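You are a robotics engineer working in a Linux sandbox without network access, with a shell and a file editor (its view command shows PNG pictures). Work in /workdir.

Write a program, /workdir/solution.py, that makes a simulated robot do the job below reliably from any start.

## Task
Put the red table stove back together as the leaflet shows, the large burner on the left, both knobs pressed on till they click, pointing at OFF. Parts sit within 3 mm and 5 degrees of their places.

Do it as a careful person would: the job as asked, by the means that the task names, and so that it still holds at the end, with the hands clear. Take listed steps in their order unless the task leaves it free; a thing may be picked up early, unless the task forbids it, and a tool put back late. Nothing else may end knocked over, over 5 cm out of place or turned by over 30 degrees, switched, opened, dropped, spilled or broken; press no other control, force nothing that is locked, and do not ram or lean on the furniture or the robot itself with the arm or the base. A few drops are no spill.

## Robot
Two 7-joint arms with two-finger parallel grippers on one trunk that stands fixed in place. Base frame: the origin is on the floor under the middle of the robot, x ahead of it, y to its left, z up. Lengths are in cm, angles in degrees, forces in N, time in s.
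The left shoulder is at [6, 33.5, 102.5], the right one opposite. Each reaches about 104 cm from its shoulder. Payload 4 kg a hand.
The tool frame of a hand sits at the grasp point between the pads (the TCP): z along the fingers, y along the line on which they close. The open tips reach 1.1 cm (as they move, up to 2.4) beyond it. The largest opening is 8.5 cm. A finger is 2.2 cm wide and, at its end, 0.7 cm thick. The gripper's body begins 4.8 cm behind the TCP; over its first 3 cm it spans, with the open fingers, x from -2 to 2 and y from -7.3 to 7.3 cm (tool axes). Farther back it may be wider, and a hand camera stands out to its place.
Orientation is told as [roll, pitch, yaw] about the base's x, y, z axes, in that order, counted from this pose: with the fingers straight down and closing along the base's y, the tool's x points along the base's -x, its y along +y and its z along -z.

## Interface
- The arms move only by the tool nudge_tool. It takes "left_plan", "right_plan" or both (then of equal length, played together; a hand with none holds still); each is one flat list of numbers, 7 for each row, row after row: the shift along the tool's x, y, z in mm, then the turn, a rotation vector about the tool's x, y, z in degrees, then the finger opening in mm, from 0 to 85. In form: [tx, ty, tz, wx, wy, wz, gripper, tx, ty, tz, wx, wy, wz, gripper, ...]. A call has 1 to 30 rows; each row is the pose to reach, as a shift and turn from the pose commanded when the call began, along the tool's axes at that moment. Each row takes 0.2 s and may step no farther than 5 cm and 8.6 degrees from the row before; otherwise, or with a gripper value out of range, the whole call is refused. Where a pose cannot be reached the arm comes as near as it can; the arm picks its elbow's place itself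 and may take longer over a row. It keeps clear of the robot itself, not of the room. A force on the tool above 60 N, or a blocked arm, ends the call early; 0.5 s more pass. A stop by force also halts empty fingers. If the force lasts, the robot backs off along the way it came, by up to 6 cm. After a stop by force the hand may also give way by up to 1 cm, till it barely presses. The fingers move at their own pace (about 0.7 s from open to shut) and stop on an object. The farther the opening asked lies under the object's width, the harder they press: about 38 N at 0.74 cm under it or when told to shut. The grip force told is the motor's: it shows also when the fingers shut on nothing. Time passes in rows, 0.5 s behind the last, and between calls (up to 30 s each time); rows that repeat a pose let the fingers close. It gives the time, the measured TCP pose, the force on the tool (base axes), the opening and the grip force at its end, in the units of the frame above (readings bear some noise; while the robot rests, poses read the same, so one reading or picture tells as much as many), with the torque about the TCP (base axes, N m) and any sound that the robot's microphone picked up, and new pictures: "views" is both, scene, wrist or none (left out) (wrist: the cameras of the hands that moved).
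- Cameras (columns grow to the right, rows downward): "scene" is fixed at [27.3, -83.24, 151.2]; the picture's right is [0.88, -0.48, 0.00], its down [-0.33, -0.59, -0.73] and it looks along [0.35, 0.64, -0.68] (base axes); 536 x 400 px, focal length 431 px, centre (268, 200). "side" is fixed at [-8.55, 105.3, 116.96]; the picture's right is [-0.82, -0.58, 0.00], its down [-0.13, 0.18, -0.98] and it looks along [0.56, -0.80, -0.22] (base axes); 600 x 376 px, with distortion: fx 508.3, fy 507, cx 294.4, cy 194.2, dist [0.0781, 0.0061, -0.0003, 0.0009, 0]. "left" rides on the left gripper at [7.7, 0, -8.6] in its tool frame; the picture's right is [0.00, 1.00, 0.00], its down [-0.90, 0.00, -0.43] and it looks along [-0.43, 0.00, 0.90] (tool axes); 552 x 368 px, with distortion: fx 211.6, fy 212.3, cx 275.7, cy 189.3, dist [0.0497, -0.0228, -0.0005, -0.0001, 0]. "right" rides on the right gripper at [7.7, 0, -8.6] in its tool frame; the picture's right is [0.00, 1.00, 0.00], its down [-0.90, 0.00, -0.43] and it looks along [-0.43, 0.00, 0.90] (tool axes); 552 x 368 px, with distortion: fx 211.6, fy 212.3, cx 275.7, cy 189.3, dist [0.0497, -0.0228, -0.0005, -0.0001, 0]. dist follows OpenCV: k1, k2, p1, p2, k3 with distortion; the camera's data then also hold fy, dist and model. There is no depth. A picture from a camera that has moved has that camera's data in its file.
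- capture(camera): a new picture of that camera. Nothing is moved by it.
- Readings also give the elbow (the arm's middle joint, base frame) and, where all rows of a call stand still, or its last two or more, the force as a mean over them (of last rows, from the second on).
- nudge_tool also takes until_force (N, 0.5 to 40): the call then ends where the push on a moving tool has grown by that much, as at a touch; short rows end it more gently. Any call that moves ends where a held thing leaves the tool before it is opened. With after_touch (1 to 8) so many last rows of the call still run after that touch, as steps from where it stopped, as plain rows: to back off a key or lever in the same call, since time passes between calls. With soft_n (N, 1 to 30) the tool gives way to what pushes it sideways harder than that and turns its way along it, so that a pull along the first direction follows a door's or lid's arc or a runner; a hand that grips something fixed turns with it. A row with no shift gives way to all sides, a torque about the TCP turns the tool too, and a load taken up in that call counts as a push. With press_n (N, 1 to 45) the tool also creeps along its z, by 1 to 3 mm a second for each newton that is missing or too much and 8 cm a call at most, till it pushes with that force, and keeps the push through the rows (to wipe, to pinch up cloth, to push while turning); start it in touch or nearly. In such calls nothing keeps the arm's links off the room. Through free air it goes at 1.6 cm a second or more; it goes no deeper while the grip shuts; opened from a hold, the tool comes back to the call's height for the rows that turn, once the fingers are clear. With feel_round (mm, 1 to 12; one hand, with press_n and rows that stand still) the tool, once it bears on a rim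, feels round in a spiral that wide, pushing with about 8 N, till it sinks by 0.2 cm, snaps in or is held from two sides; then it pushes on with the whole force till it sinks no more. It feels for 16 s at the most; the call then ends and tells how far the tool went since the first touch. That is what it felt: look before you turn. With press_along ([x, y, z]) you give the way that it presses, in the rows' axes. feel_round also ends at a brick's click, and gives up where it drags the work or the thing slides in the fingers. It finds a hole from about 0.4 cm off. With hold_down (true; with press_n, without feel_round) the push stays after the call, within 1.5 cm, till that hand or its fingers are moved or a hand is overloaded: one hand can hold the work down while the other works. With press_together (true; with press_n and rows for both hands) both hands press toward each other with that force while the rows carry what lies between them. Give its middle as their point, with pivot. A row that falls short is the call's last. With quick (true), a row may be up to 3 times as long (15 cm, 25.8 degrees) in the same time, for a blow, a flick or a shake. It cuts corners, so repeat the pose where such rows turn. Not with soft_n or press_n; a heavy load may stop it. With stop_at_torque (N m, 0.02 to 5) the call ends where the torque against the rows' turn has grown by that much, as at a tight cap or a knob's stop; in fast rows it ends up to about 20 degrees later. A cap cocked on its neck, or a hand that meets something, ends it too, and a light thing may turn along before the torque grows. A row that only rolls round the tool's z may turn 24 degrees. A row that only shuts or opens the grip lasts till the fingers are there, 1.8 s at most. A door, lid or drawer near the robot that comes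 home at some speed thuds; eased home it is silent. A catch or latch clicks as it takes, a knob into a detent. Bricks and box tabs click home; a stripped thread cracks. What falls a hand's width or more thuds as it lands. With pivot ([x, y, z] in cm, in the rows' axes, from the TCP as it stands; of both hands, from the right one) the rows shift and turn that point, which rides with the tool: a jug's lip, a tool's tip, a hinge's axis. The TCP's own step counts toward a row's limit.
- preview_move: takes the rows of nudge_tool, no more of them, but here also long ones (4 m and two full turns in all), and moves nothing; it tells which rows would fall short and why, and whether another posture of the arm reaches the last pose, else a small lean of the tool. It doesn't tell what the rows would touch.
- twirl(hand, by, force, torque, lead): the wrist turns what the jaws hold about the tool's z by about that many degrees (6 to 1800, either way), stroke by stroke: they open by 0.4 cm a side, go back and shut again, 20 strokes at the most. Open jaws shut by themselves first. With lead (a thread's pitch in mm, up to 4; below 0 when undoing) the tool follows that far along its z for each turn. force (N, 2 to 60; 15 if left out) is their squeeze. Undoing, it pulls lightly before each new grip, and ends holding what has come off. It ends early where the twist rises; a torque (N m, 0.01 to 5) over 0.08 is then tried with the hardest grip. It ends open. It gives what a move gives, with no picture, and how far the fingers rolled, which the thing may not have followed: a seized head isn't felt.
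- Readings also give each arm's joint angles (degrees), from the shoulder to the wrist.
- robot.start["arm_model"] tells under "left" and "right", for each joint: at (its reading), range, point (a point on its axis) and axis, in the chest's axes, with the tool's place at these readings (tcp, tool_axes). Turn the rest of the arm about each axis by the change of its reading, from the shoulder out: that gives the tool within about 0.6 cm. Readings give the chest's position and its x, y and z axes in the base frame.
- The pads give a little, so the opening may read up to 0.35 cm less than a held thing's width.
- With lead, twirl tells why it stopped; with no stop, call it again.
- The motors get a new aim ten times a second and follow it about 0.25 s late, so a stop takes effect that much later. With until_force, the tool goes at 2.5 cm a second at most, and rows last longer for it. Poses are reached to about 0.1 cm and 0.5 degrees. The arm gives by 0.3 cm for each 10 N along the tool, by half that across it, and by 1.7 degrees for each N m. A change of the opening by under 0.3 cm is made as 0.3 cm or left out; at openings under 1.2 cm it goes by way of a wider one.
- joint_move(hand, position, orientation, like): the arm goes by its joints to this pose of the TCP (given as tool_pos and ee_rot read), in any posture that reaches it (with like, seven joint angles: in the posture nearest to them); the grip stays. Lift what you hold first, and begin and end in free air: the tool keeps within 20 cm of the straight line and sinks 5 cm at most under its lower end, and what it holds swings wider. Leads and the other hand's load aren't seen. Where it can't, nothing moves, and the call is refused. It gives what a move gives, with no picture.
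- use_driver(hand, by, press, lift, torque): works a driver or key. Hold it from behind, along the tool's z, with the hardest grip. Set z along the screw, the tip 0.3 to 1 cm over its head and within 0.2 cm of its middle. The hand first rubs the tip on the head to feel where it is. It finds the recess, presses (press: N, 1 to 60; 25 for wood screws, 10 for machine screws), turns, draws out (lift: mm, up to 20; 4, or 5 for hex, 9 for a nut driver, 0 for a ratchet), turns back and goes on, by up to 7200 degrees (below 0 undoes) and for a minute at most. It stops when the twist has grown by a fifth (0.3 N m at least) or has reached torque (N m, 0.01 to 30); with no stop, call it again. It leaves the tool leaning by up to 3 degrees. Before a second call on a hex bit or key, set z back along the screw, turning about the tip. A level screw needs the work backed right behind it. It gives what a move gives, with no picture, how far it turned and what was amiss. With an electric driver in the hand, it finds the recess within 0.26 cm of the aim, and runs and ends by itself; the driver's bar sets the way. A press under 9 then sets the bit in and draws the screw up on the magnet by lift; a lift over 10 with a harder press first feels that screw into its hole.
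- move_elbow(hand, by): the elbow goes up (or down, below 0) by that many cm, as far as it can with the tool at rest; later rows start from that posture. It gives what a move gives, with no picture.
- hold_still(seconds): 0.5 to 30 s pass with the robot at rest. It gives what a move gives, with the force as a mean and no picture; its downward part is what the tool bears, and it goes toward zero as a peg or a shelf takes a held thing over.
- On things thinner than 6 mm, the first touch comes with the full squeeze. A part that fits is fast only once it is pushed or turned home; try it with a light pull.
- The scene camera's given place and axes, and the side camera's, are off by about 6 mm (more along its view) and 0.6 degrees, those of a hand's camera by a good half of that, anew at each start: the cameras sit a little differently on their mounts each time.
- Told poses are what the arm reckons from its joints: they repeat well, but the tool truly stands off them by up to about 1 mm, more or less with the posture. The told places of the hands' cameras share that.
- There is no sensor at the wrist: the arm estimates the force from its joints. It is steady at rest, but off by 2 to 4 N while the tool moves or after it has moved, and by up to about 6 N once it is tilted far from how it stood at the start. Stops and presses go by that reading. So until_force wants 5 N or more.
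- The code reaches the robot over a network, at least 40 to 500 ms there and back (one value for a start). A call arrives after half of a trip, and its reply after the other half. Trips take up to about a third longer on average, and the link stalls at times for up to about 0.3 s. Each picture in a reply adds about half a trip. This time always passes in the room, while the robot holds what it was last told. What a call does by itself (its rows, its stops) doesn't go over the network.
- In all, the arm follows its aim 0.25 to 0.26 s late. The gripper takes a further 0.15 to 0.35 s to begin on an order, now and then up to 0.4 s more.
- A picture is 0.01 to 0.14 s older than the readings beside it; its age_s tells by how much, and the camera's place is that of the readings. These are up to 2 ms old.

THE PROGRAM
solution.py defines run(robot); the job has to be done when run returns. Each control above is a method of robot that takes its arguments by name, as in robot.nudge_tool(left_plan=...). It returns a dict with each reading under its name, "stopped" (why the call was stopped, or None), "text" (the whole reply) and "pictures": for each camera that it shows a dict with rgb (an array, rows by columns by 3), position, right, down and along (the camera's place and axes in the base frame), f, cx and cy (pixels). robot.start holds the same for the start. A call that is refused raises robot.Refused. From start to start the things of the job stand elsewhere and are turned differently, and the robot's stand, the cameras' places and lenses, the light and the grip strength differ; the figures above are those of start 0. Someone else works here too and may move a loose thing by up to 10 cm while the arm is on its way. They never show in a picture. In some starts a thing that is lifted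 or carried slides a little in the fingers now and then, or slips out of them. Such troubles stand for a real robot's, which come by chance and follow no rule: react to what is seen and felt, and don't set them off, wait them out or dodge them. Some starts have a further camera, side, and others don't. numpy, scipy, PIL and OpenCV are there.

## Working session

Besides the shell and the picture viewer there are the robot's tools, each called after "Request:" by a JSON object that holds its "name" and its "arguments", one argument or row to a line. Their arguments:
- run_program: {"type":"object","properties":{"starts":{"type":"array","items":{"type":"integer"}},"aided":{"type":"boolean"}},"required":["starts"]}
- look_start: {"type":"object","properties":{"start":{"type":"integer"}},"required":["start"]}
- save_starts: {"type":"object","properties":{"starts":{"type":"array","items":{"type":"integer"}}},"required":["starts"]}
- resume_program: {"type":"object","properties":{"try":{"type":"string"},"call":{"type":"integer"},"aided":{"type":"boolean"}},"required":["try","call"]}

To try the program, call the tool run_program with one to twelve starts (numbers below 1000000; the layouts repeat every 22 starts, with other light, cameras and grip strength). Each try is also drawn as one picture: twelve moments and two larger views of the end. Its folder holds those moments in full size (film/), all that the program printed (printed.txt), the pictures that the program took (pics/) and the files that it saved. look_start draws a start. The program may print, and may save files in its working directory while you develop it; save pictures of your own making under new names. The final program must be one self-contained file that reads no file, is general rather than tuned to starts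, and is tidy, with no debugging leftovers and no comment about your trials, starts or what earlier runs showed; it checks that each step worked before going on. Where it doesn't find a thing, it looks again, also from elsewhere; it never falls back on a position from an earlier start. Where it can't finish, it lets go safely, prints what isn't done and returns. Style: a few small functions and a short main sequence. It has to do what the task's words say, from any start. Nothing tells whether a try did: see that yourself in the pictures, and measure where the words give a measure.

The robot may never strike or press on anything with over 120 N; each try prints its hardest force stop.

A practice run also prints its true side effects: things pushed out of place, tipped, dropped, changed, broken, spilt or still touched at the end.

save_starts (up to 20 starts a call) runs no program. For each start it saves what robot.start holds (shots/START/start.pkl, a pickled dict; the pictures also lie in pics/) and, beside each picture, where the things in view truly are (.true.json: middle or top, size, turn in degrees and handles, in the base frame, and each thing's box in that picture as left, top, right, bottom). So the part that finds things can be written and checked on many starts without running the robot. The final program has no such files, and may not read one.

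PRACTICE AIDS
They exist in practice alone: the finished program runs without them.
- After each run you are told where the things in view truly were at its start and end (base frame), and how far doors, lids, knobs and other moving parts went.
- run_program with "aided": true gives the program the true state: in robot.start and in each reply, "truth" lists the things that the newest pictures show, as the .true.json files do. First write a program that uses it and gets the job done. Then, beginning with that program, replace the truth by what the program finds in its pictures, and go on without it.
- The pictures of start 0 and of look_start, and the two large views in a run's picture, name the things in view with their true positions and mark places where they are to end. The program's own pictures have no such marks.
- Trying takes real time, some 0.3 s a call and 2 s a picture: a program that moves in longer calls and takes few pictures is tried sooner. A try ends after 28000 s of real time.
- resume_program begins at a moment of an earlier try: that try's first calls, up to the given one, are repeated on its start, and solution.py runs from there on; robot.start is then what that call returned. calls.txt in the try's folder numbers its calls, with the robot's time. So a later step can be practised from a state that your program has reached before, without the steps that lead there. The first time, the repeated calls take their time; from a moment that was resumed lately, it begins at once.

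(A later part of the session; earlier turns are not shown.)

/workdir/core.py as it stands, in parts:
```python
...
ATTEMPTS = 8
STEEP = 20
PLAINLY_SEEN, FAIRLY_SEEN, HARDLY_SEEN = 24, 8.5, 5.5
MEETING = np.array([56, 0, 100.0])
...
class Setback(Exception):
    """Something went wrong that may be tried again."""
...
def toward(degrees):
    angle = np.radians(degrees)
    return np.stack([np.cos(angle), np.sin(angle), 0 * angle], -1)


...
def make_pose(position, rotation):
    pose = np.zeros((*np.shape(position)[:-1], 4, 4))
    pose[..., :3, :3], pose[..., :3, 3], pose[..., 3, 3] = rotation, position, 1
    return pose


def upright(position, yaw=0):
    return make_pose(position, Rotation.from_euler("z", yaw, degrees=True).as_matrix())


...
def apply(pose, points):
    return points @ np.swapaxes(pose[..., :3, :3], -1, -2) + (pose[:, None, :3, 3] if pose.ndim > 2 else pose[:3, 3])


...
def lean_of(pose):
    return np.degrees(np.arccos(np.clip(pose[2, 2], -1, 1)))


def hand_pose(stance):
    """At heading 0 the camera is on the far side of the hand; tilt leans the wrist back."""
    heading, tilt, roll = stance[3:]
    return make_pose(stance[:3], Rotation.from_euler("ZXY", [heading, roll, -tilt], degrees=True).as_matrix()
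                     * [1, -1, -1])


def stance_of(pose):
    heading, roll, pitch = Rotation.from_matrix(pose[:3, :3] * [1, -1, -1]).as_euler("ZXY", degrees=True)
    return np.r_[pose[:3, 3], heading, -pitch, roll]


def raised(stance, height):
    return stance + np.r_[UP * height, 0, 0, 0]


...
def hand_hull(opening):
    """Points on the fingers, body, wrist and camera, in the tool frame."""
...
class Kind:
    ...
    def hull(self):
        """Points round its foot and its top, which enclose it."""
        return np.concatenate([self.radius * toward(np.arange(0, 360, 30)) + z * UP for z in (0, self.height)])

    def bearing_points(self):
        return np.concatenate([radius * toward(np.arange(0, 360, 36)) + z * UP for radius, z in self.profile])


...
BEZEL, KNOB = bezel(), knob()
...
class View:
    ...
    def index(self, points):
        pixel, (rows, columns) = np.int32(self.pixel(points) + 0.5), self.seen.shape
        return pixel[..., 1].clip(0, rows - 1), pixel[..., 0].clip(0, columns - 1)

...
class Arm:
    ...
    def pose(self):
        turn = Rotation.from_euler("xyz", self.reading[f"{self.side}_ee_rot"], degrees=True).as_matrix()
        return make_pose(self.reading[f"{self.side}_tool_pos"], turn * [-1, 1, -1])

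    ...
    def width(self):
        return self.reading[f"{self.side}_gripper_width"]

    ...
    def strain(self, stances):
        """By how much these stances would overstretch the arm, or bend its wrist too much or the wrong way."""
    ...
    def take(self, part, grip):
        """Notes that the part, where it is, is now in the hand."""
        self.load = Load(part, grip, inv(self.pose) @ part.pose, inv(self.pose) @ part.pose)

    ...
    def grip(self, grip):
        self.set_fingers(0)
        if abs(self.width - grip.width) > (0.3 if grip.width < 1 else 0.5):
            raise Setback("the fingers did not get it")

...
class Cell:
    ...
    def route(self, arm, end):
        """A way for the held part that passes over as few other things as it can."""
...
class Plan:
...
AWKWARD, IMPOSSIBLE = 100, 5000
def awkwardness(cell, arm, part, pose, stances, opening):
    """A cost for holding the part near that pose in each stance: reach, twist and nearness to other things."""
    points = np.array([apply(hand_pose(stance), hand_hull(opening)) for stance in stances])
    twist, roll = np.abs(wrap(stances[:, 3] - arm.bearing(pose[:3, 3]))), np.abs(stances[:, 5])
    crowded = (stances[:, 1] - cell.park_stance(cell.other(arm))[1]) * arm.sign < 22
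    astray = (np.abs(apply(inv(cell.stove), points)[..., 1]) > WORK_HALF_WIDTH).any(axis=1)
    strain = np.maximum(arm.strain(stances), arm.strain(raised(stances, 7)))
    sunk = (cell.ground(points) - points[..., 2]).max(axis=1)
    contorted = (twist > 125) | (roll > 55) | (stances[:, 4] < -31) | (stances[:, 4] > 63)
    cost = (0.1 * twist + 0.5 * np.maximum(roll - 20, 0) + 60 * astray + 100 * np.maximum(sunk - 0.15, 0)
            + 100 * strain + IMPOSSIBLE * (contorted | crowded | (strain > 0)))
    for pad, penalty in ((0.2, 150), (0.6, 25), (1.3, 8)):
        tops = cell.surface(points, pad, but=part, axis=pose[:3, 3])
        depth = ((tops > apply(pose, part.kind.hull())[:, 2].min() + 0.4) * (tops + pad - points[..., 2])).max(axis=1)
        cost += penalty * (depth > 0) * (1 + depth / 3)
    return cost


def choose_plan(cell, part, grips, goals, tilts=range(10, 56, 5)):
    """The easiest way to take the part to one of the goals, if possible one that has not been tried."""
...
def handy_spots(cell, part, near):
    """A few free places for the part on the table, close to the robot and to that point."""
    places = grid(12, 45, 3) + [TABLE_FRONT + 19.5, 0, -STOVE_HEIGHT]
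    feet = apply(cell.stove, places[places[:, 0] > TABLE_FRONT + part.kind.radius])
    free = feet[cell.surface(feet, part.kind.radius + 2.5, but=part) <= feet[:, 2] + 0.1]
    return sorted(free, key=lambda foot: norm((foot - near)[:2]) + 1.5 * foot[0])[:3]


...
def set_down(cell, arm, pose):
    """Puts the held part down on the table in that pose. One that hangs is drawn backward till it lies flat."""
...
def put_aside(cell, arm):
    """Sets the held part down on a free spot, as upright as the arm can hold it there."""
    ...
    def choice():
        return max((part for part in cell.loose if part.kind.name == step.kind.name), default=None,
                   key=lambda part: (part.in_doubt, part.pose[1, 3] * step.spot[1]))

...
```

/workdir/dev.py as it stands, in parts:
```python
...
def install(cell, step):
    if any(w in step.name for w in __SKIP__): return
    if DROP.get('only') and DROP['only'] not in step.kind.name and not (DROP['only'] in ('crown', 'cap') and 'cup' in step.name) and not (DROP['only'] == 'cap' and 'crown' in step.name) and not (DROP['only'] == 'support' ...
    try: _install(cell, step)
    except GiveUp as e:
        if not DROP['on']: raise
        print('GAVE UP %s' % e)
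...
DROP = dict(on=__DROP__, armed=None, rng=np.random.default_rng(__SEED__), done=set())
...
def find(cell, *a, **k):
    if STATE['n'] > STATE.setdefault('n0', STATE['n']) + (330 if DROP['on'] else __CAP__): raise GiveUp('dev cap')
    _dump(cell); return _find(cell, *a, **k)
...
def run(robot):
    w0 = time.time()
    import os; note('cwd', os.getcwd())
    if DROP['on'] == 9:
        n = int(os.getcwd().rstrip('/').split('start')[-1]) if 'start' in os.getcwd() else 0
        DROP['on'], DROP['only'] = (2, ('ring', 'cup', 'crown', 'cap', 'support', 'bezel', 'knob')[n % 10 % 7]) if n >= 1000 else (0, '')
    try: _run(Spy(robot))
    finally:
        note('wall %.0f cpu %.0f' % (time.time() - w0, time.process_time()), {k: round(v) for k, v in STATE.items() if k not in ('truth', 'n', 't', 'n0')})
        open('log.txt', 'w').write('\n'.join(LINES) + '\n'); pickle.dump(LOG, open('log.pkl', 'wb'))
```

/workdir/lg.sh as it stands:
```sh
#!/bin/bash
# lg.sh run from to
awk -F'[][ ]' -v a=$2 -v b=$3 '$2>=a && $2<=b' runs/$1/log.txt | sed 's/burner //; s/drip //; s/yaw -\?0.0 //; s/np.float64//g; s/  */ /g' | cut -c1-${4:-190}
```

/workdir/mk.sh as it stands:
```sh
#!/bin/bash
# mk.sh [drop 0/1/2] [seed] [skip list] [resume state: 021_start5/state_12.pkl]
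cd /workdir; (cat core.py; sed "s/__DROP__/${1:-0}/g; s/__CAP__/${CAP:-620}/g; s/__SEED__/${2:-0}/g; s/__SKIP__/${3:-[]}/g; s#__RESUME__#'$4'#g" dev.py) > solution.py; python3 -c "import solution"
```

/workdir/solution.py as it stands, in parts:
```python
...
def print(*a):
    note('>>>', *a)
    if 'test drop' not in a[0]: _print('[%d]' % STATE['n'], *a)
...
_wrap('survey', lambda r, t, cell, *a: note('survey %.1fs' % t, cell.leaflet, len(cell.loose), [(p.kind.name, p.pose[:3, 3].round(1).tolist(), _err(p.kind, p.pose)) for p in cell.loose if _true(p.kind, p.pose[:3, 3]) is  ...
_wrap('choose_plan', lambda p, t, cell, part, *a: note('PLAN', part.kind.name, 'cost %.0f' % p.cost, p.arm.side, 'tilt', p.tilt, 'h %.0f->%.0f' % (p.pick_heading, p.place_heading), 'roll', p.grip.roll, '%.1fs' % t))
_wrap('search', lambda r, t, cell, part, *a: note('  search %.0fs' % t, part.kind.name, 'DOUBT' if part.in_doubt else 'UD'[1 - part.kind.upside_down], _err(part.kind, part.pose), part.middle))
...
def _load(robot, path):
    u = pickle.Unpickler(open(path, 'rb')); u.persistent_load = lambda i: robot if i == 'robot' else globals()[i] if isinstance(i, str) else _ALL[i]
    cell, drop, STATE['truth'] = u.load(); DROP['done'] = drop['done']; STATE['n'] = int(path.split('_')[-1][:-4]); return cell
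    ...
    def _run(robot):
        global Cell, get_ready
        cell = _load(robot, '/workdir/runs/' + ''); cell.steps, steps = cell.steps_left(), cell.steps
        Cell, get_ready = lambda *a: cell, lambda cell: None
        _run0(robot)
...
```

```bash
cd /workdir; ./lg.sh 028_start1036 55 360 170 | grep -v "ELBOW\|text {'until\|fallen over\|follow free"
```

```text
[57 124s] fit in_hand knob v24 sc 0.45 sh 0.94 col 0.9 mv [-0.03 0.02 -0.1 ] err [-0.12 0.02 -0.08] yaw 0.1 lean 0.1/0 
[59 131s] DROP knob [80.89 11.33 81.21]
[59 131s] >>> left knob: test drop; looking again
[73 160s] search 23s knob D err [-0.04 -0.03 0.03] yaw 1.1 lean 129.8/128 [84.76 22.97 75.23]
[73 160s] PLAN knob cost 700 left tilt -75 h -121->-121 roll 0 2.1s
[76 186s] follow pick_up {'until_force': 10} off [-0. -0.04 0.5 -0.27 0.5 -0.21] F [-3.9, -0.6, 8.9] w 5.04
[76 186s] >>> left knob: the fingers met something; looking again
[91 217s] search 24s knob D err [-0.02 -0.02 0.06] yaw 174.6 lean 128.3/128 [84.78 22.98 75.26]
[91 217s] PLAN knob cost 741 left tilt -83 h -127->-127 roll 0 2.7s
[94 244s] follow pick_up {'until_force': 10} off [ 0.05 -0.01 0.57 0.34 0.5 0.07] F [-4.8, 0.1, 8.4] w 5.04
[94 244s] >>> left knob: the fingers met something; looking again
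[109 280s] search 35s knob D err [-0.04 -0. 0.03] yaw -179.5 lean 129.6/128 [84.76 23. 75.23]
[109 280s] PLAN knob cost 711 left tilt -83 h -122->-122 roll 0 4.4s
[112 315s] follow pick_up {'until_force': 10} off [ 0.01 0.03 0.48 -0.11 0.4 0.02] F [-5.1, -0.1, 7.6] w 5.04
[112 315s] >>> left knob: the fingers met something; looking again
[127 356s] search 42s knob D err [-0.04 -0.02 0.04] yaw 2.0 lean 130.3/128 [84.76 22.98 75.24]
[127 356s] PLAN knob cost 703 left tilt -75 h -120->-120 roll 0 3.3s
[130 391s] follow pick_up {'until_force': 10} off [-0. -0.05 0.44 -0.14 0.15 -0.17] F [-4.7, -1.1, 6.9] w 5.04
[130 391s] >>> left knob: the fingers met something; looking again
[145 430s] search 33s knob D err [-0.03 -0.01 0.08] yaw 168.4 lean 128.6/128 [84.77 22.99 75.28]
[145 430s] PLAN knob cost 737 left tilt -107 h -134->-134 roll 0 2.0s
[149 456s] follow pick_up {'until_force': 10} off [-0.05 -0.07 0.51 -0.2 0.03 -0.07] F [-5.9, -1.1, 5.5] w 5.04
[149 456s] >>> left knob: the fingers met something; looking again
[163 491s] search 34s knob D err [-0.05 0. 0.06] yaw 7.3 lean 131.5/128 [84.75 23. 75.26]
[163 491s] PLAN knob cost 705 left tilt -115 h -130->-130 roll 0 2.7s
[165 517s] >>> left knob: the fingers met something; looking again
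[179 552s] search 33s knob D err [-0.05 -0.05 0.06] yaw -170.0 lean 130.6/128 [84.75 22.95 75.26]
[179 552s] PLAN knob cost 727 left tilt -107 h -127->-127 roll 0 3.0s
[182 579s] follow pick_up {'until_force': 10} off [-0.11 -0.01 0.43 -0.07 -0.08 -0.2 ] F [-5.4, -1.8, 7.0] w 5.08
[182 579s] >>> left knob: the fingers met something; looking again
[184 583s] >>> GAVE UP the left knob could not be put on
[196 610s] search 28s knob D err [-0.04 -0.02 0.06] yaw 176.6 lean 128.0/128 [84.76 22.98 75.26]
[196 610s] PLAN knob cost 765 left tilt -83 h -125->-125 roll 0 2.9s
[199 640s] follow pick_up {'until_force': 10} off [-0. -0.12 0.58 -0.05 0.05 0.09] F [-4.8, -0.4, 6.1] w 5.04
[199 640s] >>> right knob: the fingers met something; looking again
[214 675s] search 28s knob D err [-0.02 -0.04 0.03] yaw -178.9 lean 129.1/128 [84.78 22.96 75.23]
[214 675s] PLAN knob cost 755 left tilt -75 h -121->-121 roll 0 2.0s
[218 702s] follow pick_up {'until_force': 10} off [-0.07 -0.12 0.48 -0.39 0.05 -0.1 ] F [-5.2, -0.2, 7.0] w 5.04
[218 702s] >>> right knob: the fingers met something; looking again
[233 738s] search 29s knob D err [-0.03 -0.03 0.08] yaw 171.3 lean 128.2/128 [84.77 22.97 75.28]
[233 738s] PLAN knob cost 839 left tilt 133 h 49->49 roll 0 2.3s
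[240 780s] follow set_down {'until_force': 7} off [-0.09 0.4 1.71 0.3 0.12 -0.04] F [-2.0, 0.7, 0.9] w 3.33
[255 812s] search 25s knob D err [-0.04 0.09 0.07] yaw -124.2 lean 117.4/116 [55.16 13.69 75.47]
[255 812s] PLAN knob cost 91 right tilt 117 h 76->76 roll 0 2.1s
[264 854s] follow set_down {'until_force': 7} off [-0.01 0.27 1.65 0.18 -0.12 -0.02] F [-0.5, 3.3, 2.1] w 3.39
[279 888s] search 26s knob D err [-0.11 -0.02 0.09] yaw -173.3 lean 126.9/128 [55.59 14.18 75.29]
[279 888s] PLAN knob cost 528 right tilt 133 h 103->103 roll 0 1.9s
[283 916s] follow pick_up {'until_force': 10} off [ 0.33 -0.37 1.14 -0. 0.23 -0.04] F [0.3, 0.4, 0.0] w 4.83
[283 916s] >>> right knob: the fingers met something; looking again
[298 948s] search 24s knob D err [-0.09 -0.02 0.03] yaw 1.8 lean 129.4/128 [55.61 14.18 75.23]
[298 948s] PLAN knob cost 554 left tilt 133 h 98->98 roll 0 2.0s
[303 975s] >>> right knob: the fingers met something; looking again
[320 1011s] search 27s knob D err [-0.06 -0.02 0.06] yaw -5.1 lean 127.5/128 [55.64 14.18 75.26]
[320 1011s] PLAN knob cost 560 right tilt 133 h 91->91 roll 0 2.2s
[328 1054s] follow set_down {'until_force': 7} off [ 0.22 0.19 1.8 0.16 0.21 -0.01] F [0.2, 2.3, 4.0] w 3.33
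[343 1090s] search 26s knob D err [-0.05 -0.02 0.09] yaw 4.3 lean 126.6/128 [56.85 13.48 75.29]
[343 1090s] PLAN knob cost 101 left tilt -107 h -83->-83 roll 0 1.9s
[350 1127s] follow set_down {'until_force': 7} off [-0.39 0.04 1.68 -0.09 0.07 0.08] F [-1.5, 2.0, 1.8] w 3.39
[353 1133s] >>> GAVE UP the right knob could not be put on
[359 1144s] >>> Not done: large ring, small drip ring, large cup, small burner cup, large burner crown, small burner crown, large burner cap, small burner cap, large pan 
[359 1144s] wall 2367 cpu 498 {'joint_move': 22, 'capture': 224, 'nudge_tool': 1397, 'move_elbow': 61}
```

```bash
cd /workdir; grep -n "def put_aside" -A20 core.py; ls runs/028_start502 | grep state | tr '\n' ' '
```

```text
1174:def put_aside(cell, arm):
1175-    """Sets the held part down on a free spot, as upright as the arm can hold it there."""
1176-    load, level, options = arm.load, stance_of(inv(arm.load.pose)), []
1177-    solid = np.r_[apply(load.pose, load.part.kind.hull()), hand_hull(arm.width)]
1178-    for spot, lean in product(handy_spots(cell, load.part, arm.stance[:3]), range(0, 121, 8)):
1179-        stances = []
1180-        for heading in range(-120, 121, 20):
1181-            angles = np.r_[heading, level[4] - np.sign(level[4]) * lean, level[5]]
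1182-            hand = hand_pose(np.r_[0 * UP, angles])
1183-            stances.append(np.r_[spot - np.r_[(hand @ load.pose)[:2, 3], apply(hand, solid)[:, 2].min()], angles])
1184-        costs = (lean + 10 * arm.strain(np.linspace(arm.stance, stances, 8)).max(axis=0)
1185-                 + awkwardness(cell, arm, load.part, upright(spot), np.array(stances), load.grip.opening))
1186-        options += zip(costs, stances)
1187-    if not options:
1188-        raise Setback("there is no room to put it down")
1189-    set_down(cell, arm, hand_pose(min(options, key=lambda option: option[0])[1]) @ load.pose)
1190-
1191-
1192-def sideways(arm, camera_angle, origin):
1193-    """A frame whose z points to the arm's side and whose x is turned that far from upward to forward."""
1194-    x, z = toward(90 - camera_angle)[[0, 2, 1]], toward(90 * arm.sign)
state_101.pkl state_131.pkl state_152.pkl state_175.pkl state_200.pkl state_225.pkl state_249.pkl state_272.pkl state_297.pkl state_30.pkl state_325.pkl state_351.pkl state_387.pkl state_73.pkl state_95.pkl 
```

```bash
cd /workdir; python3 - <<'E'
s=open('core.py').read()
def rep(a,b):
    global s
    assert s.count(a)==1,(s.count(a),a); s=s.replace(a,b)
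a=s.index('def put_aside'); b=s.index('def sideways')
s=s[:a]+'''def put_aside(cell, arm):
    """Sets the held part down on a free spot, as upright as the arm can hold it there. One that will
    tip back is laid so that the next grip can turn it farther."""
    load, level, options = arm.load, stance_of(inv(arm.load.pose)), []
    solid, way = np.r_[apply(load.pose, load.part.kind.hull()), hand_hull(arm.width)], np.sign(level[4])
    for spot, lean in product(handy_spots(cell, load.part, arm.stance[:3]), range(0, 121, 6)):
        stances = np.array([(0, 0, 0, heading, level[4] - way * lean, level[5]) for heading in range(-120, 121, 20)])
        for stance in stances:
            hand = hand_pose(stance)
            stance[:3] = spot - np.r_[(hand @ load.pose)[:2, 3], apply(hand, solid)[:, 2].min()]
        costs = (lean + 10 * arm.strain(np.linspace(arm.stance, stances, 8)).max(axis=0)
                 + awkwardness(cell, arm, load.part, upright(spot), stances, load.grip.opening))
        if lean > TIPPING:
            next_grips = stances * [1, 1, 1, 1, 0, 1] + [0, 0, 1, 0, 15 - 40 * way, 0]
            costs += AWKWARD + awkwardness(cell, arm, load.part, upright(spot), next_grips, load.grip.opening) / 50
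        options += zip(costs, stances)
    if not options:
        raise Setback("there is no room to put it down")
    set_down(cell, arm, hand_pose(min(options, key=lambda option: option[0])[1]) @ load.pose)


'''+s[b:]
rep("(stances[:, 4] < -31) | (stances[:, 4] > 63)","(np.abs(stances[:, 4] - 15) > 56)")
rep("STEEP = 20\n","STEEP, TIPPING = 20, 50\n")
open('core.py','w').write(s)
E
CAP=560 ./mk.sh 9 1
cat > q4.py <<'E'
import sys,numpy as np,solution as S
from solution import *
S.note=lambda *a:None; print=S._print
class R: start=None
rng=np.random.default_rng(int(sys.argv[3]))
cell=S._load(R,'/workdir/runs/'+sys.argv[1]); kind=KNOB
part=[p for p in cell.loose if p.kind is kind][0]
out={}
def sd(cell,arm,pose):
    st=stance_of(pose@inv(arm.load.pose)); path=cell.route(arm,st); out['pose']=pose
    out['s']='down %s lean %.0f strain %.1f/%.1f'%(st.round(),lean_of(pose),arm.strain(st),arm.strain(raised(path,2)).max())
S.set_down=sd
def lay(xy,az,lean):
    Rm=(Rotation.from_rotvec(lean*toward(az+90),degrees=True)*Rotation.from_euler('z',rng.uniform(0,360),degrees=True)).as_matrix()
    pose=make_pose(np.r_[xy,0],Rm); pose[2,3]+=74-apply(pose,kind.bearing_points())[:,2].min(); part.pose=pose
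for i in range(int(sys.argv[2])):
    gap=rng.uniform(4,11); part.tried=[]
    loc=np.array([-11.5-gap,rng.uniform(-20,20),0]) if rng.random()<.5 else np.array([rng.uniform(-11,8),rng.choice([-1,1])*(20.5+gap),0])
    lay(apply(cell.stove,loc)[:2],rng.uniform(0,360),128); print(loc.round())
    for rnd in range(4):
        pose=part.pose
        plan=choose_plan(cell,part,kind.turning_grips,[pose],range(-115,150,8))
        g=plan.grip.stance(pose,plan.pick_heading,plan.tilt); arm=plan.arm
        hp=hand_pose(g); arm.reading=dict(arm.reading); arm.reading[arm.side+'_tool_pos']=hp[:3,3]; arm.reading[arm.side+'_ee_rot']=Rotation.from_matrix(hp[:3,:3]*[-1,1,-1]).as_euler('xyz',degrees=True); arm.reading[arm.side+'_gripper_width']=plan.grip.width
        arm.take(part,plan.grip); put_aside(cell,arm); arm.load=None; p=out['pose']
        print('   cost %.0f'%plan.cost,arm.side,plan.tilt,g.round(),out['s'])
        if lean_of(p)<50: break
        lay(p[:2,3],np.degrees(np.arctan2(p[1,2],p[0,2]))+rng.normal()*15,128)
E
python3 q4.py 028_start502/state_387.pkl 12 1
```

```text
[-8. 28.  0.]
   cost 89 left -107 [ 65.  14.  77. -65.  21.   4.] down [ 56.  18.  77.  40. -41.  -0.] lean 66 strain 0.0/0.0
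   cost 87 left -99 [55. 17. 77. 35. 29.  4.] down [ 56.  18.  77.  40. -39.   0.] lean 60 strain 0.0/0.0
   cost 89 left 109 [  55.   17.   77. -131.  -19.   -4.] down [ 55.  16.  76. -80.  61.  -0.] lean 48 strain 0.0/0.0
[-5. 30.  0.]
   cost 85 left 125 [ 69.  14.  77. -79.  -3.   4.] down [ 55.  13.  76. -80.  65.   0.] lean 60 strain 0.0/0.0
   cost 75 left 109 [ 56.  11.  77. -71. -19.  -1.] down [ 55.  13.  76. -80.  67.   0.] lean 42 strain 0.0/0.6
[-18. -10.   0.]
   cost 93 right 101 [ 56. -26.  77. -87. -27.  -3.] down [ 55. -29.  76. -60.  65.   0.] lean 36 strain 0.0/0.0
[  7. -28.   0.]
   cost 85 right -107 [ 80. -43.  77.  18.  21.   4.] down [ 55. -45.  77. -80. -35.  -0.] lean 72 strain 0.0/0.0
   cost 89 right 109 [ 55. -44.  77. 100. -19.   5.] down [ 54. -49.  76.  40.  67.  -0.] lean 42 strain 0.0/0.4
[-19.   5.   0.]
   cost 80 left 125 [ 55. -11.  77. -81.  -3.   1.] down [ 55. -13.  76.  40.  65.  -0.] lean 60 strain 0.0/0.0
   cost 79 right 117 [ 56. -11.  77.  53. -11.  -4.] down [ 55. -16.  76.  80.  69.   0.] lean 48 strain 0.0/2.1
[-19. -18.   0.]
   cost 89 right -107 [ 54. -33.  77.  50.  21.  -1.] down [ 55. -37.  77. -80. -41.   0.] lean 66 strain 0.0/0.0
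   cost 91 right 101 [ 55. -35.  77.  87. -27.   3.] down [ 55. -34.  76.  60.  65.  -0.] lean 36 strain 0.0/0.0
[-1. 30.  0.]
   cost 89 left 125 [ 73.  15.  77. -93.  -3.   6.] down [ 55.  13.  76. -80.  71.  -0.] lean 54 strain 0.0/0.1
   cost 75 left 109 [ 56.  11.  77. -72. -19.   2.] down [ 55.  13.  76. -80.  67.   0.] lean 42 strain 0.0/0.6
[-21.  12.   0.]
   cost 73 right 109 [ 53.  -2.  77.  65. -19.   4.] down [ 55.  -5.  76. -60.  61.  -0.] lean 48 strain 0.0/0.0
[  6. -30.   0.]
   cost 94 right -107 [ 79. -45.  77. -78.  21.   5.] down [ 56. -48.  77.  40. -41.  -0.] lean 66 strain 0.0/0.0
   cost 87 right 101 [  54.  -49.   77. -139.  -27.    4.] down [ 55. -50.  76. -80.  65.   0.] lean 36 strain 0.0/0.0
[-21. -11.   0.]
   cost 88 right -107 [ 52. -27.  77.  50.  21.   0.] down [ 55. -23.  77. 100. -41.   0.] lean 66 strain 0.0/0.0
   cost 91 right 109 [  55.  -25.   77. -101.  -19.   -5.] down [ 55. -26.  76. -60.  67.  -0.] lean 42 strain 0.0/0.0
[ -3. -28.   0.]
   cost 88 right -107 [ 70. -43.  77.  28.  21.  -5.] down [ 55. -46.  77. -80. -41.   0.] lean 66 strain 0.0/0.0
   cost 91 right 109 [ 55. -44.  77. 109. -19.   6.] down [ 54. -49.  76.  40.  67.  -0.] lean 42 strain 0.0/0.4
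[  2. -30.   0.]
   cost 87 right 117 [ 75. -46.  77. -89. -11.   8.] down [ 55. -47.  76. -80.  69.  -0.] lean 48 strain 0.0/0.0
```

```bash
cd /workdir; sed -i 's/STEEP, TIPPING = 20, 50/STEEP, TIPPING = 20, 45/' core.py; grep -B4 -A4 "did not get it" runs/028_start508/log.txt | cut -c1-170; grep -B3 -A3 "not where" runs/028_start1011/log.txt runs/028_start1003/log.txt -h | cut -c1-170; grep -h -E "leant|out of reach|blocked|exchanged|short|swing" runs/028_start*/log.txt | grep -v "^\[[12] " | cut -c1-170; ./lg.sh 028_start1005 60 110 170
```

```text
[143 319s] PLAN large burner crown cost 4 left tilt 20 h -45->-30 roll 0 1.3s
[146 328s]   fit aim_at large burner cup v56 sc 0.49 sh 0.92 col 1.0 mv [0.1  0.15 0.  ] err [-0.01  0.17 -0.  ] yaw 0.0 lean 0.0/0 
[146 328s]   aim [0.1  0.15 0.  ]
[148 333s]   fit measure_part large burner crown v57 sc 0.49 sh 0.92 col 1.0 mv [0.06 0.02 0.  ] err [-0.01  0.1   0.05] yaw -0.0 lean 0.0/0 
[154 346s] >>> large burner crown: the fingers did not get it; looking again
[163 363s]   search 27s large burner crown D err [-0.02 -0.04  0.05] yaw 0.0 lean 0.0/0 [ 56.68 -30.34  74.85]
[163 363s] PLAN large burner crown cost 6 right tilt 20 h 33->30 roll 0 0.9s
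[165 395s]   fit aim_at large burner cup v61 sc 0.56 sh 0.97 col 1.0 mv [ 0.04 -0.06  0.  ] err [-0.07 -0.04 -0.  ] yaw -0.0 lean 0.0/0 
[165 395s]   aim [-0.06 -0.21  0.  ]
[131 333s] PLAN small burner cup cost 5 right tilt 15 h 39->-6 roll 0 0.8s
[133 360s]   text {'hand': 'right', 'by': 20} ['ELBOW']
[134 360s]   fit measure_part small burner cup^ v47 sc 0.00 sh 0.10 col 0.0 mv [-0.2   0.11  0.  ] err [5.93 4.09 0.02] yaw -0.0 lean 0.0/180 NONE
[134 360s] >>> small burner cup: it is not where it was; looking again
[140 366s]   search 31s small burner cup U err [ 0.02 -0.    0.02] yaw 0.0 lean 0.0/180 [ 56.92 -37.1   75.42]
[140 366s] >>> small burner cup: it has fallen over; setting it right
[140 366s] PLAN small burner cup cost 9 right tilt 15 h -51->-51 roll 0 1.0s
--
[227 490s]   fit is_home large burner cap v72 sc 0.59 sh 1.00 col 1.0 mv [-0.03 -0.03 -0.  ] err [-0.04  0.04 -0.  ] yaw -0.0 lean 0.0/0 
[227 490s] PLAN small burner cap cost 1 right tilt 15 h 30->30 roll 0 1.1s
[230 498s]   fit measure_part small burner cap v74 sc 0.02 sh 0.35 col 0.0 mv [-0.12 -0.39  0.  ] err [-2.83  4.22  0.  ] yaw 0.0 lean 0.0/0 NONE
[230 498s] >>> small burner cap: it is not where it was; looking again
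[236 503s]   search 19s small burner cap D err [0.02 0.04 0.  ] yaw -0.0 lean 0.0/0 [ 57.32 -13.46  74.6 ]
[236 503s] PLAN small burner cap cost 3 left tilt 15 h -19->-34 roll 0 0.6s
[239 531s]   fit measure_part small burner cap v78 sc 0.75 sh 1.00 col 0.9 mv [-0.04 -0.08  0.  ] err [-0.02 -0.04  0.  ] yaw -0.0 lean 0.0/0 
[149 390s]   exchanged 4.39 [-4.5, 2.3, 0.9] [-4.2, -0.9, -4.9]
[184 435s]   exchanged 4.8 [-3.6, -1.3, 4.7] [-0.3, 2.3, -0.2]
[182 375s]   exchanged 5.39 [-5.1, 1.6, -3.7] [-2.7, 3.8, 0.5]
[283 643s]   exchanged 4.31 [-4.7, 0.3, -4.5] [-2.6, 4.6, 1.4]
[90 215s]   exchanged 4.28 [1.8, -0.6, -0.4] [1.0, 3.4, 1.6]
[176 445s]   exchanged 4.36 [0.3, 4.2, 1.9] [2.3, -0.2, 0.3]
[164 447s]   exchanged 4.35 [-3.3, 1.2, 3.7] [0.2, -1.0, -2.4]
[201 580s]   exchanged 4.76 [-4.2, -4.1, 0.1] [0.2, -0.7, -1.4]
[90 218s]   exchanged 4.41 [-2.0, -2.9, -0.6] [0.4, -0.9, -1.7]
[182 458s]   exchanged 4.33 [0.0, -0.6, 0.2] [-5.0, -3.4, -1.3]
[66 142s] search 18s bezel U err [0.04 0.07 0. ] lean 0.0/180 [63.14 23.57 74.4 ]
[66 142s] >>> left bezel: it has fallen over; setting it right
[66 142s] PLAN bezel cost 1 left tilt 15 h -7->-7 roll 0 0.7s
[68 163s] fit measure_part bezel^ v28 sc 0.68 sh 1.00 col 1.0 mv [-0.02 0. 0. ] err [0.02 0.08 0. ] lean 0.0/180 
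[73 172s] fit in_hand bezel^ v29 sc 0.30 sh 0.96 col 0.4 mv [-0.05 0.05 0.02] err [-0.04 0.05 -0.03] lean 0.8/180 
[76 182s] glide right [ 55.9 -39.4 103. ] [-38. 17. -17. 102. -34. 48. 45.] [14.99, -40.81, 142.81]
[77 185s] glide right [ 55.9 -30.7 101.8] [-51. 28. -31. 108. -57. 51. 76.] [17.9, -48.49, 139.69]
[78 187s] glide right [ 55.9 -22. 100.8] [-50. 48. -40. 108. -65. 56. 100.] [25.39, -57.19, 130.89]
[79 189s] text {'hand': 'right', 'by': 20} ['ELBOW']
[80 192s] glide right [ 55.7 -13.4 99.7] [-27. 62. -22. 98. -76. 84. 120.] [38.61, -50.5, 122.59]
[81 194s] glide left [ 56. 34.3 103.1] [-16. 20. -3. 90. -21. 62. 4.] [19.4, 37.4, 142.1]
[82 196s] glide left [ 56. 27.8 101.9] [-24. 27. -10. 91. -39. 67. 7.] [23.0, 41.2, 140.11]
[83 198s] glide left [ 56. 21.2 101.1] [-29. 36. -16. 98. -57. 68. 13.] [27.1, 45.38, 136.68]
[84 201s] glide left [ 55.9 14.5 100. ] [-31. 49. -24. 105. -74. 69. 24.] [32.81, 49.58, 130.3]
[90 215s] exchanged 4.28 [1.8, -0.6, -0.4] [1.0, 3.4, 1.6]
[93 222s] glide left [ 56. 21.2 101.1] [-29. 36. -16. 97. -57. 69. 13.] [27.1, 45.32, 136.69]
[94 225s] glide left [ 56. 27.8 102.1] [-24. 26. -10. 92. -39. 67. 8.] [22.8, 41.19, 140.2]
[95 227s] glide left [ 56. 34.4 103. ] [-18. 20. -5. 90. -21. 61. 5.] [19.2, 37.79, 142.09]
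[96 229s] glide left [ 56. 41. 104.] [-9. 14. -0. 94. 1. 52. -1.] [16.2, 35.2, 143.2]
[98 234s] glide right [ 55.8 -22.1 100.8] [-33. 42. -13. 109. -76. 73. 107.] [28.9, -48.72, 134.1]
[99 237s] glide right [ 55.9 -30.7 101.8] [-31. 25. -4. 109. -66. 62. 84.] [20.6, -42.52, 140.82]
[100 239s] glide right [ 56. -39.3 103. ] [-22. 16. 5. 102. -42. 53. 51.] [16.58, -37.81, 142.9]
[101 241s] glide right [ 56. -48. 103.9] [ -6. 16. 16. 93. -10. 52. 16.] [17.8, -34.91, 142.81]
[102 241s] fit in_hand bezel v30 sc 0.49 sh 0.96 col 0.7 mv [-0.02 -0.1 -0.06] err [-0.02 -0.07 -0.01] lean 11.5/10 
```

```bash
cd /workdir; python3 - <<'E'
d=open('dev.py').read()
d=d.replace("""if n >= 1000 else (0, '')
""","""if n >= 1000 else (0, '')
        if n >= 3000: DROP.update(on=1, only='', cap=1000, full=True)
        elif n >= 2000: DROP.update(on=2, only='knob', cap=680, full=True)
""")
d=d.replace("(330 if DROP['on'] else __CAP__)","DROP.get('cap', 330 if DROP['on'] else __CAP__)")
d=d.replace("    if DROP.get('only') and DROP['only'] not in","    if not DROP.get('full') and DROP.get('only') and DROP['only'] not in")
open('dev.py','w').write(d)
E
CAP=560 ./mk.sh 9 2; grep -h glide runs/028_start*/log.txt | grep right | awk -F'[][]' '{print $8}' | awk -F, '{print $2}' | sort -n | head -5
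```

```text
 -61.09
 -57.19
 -56.61
 -55.99
 -54.02
```

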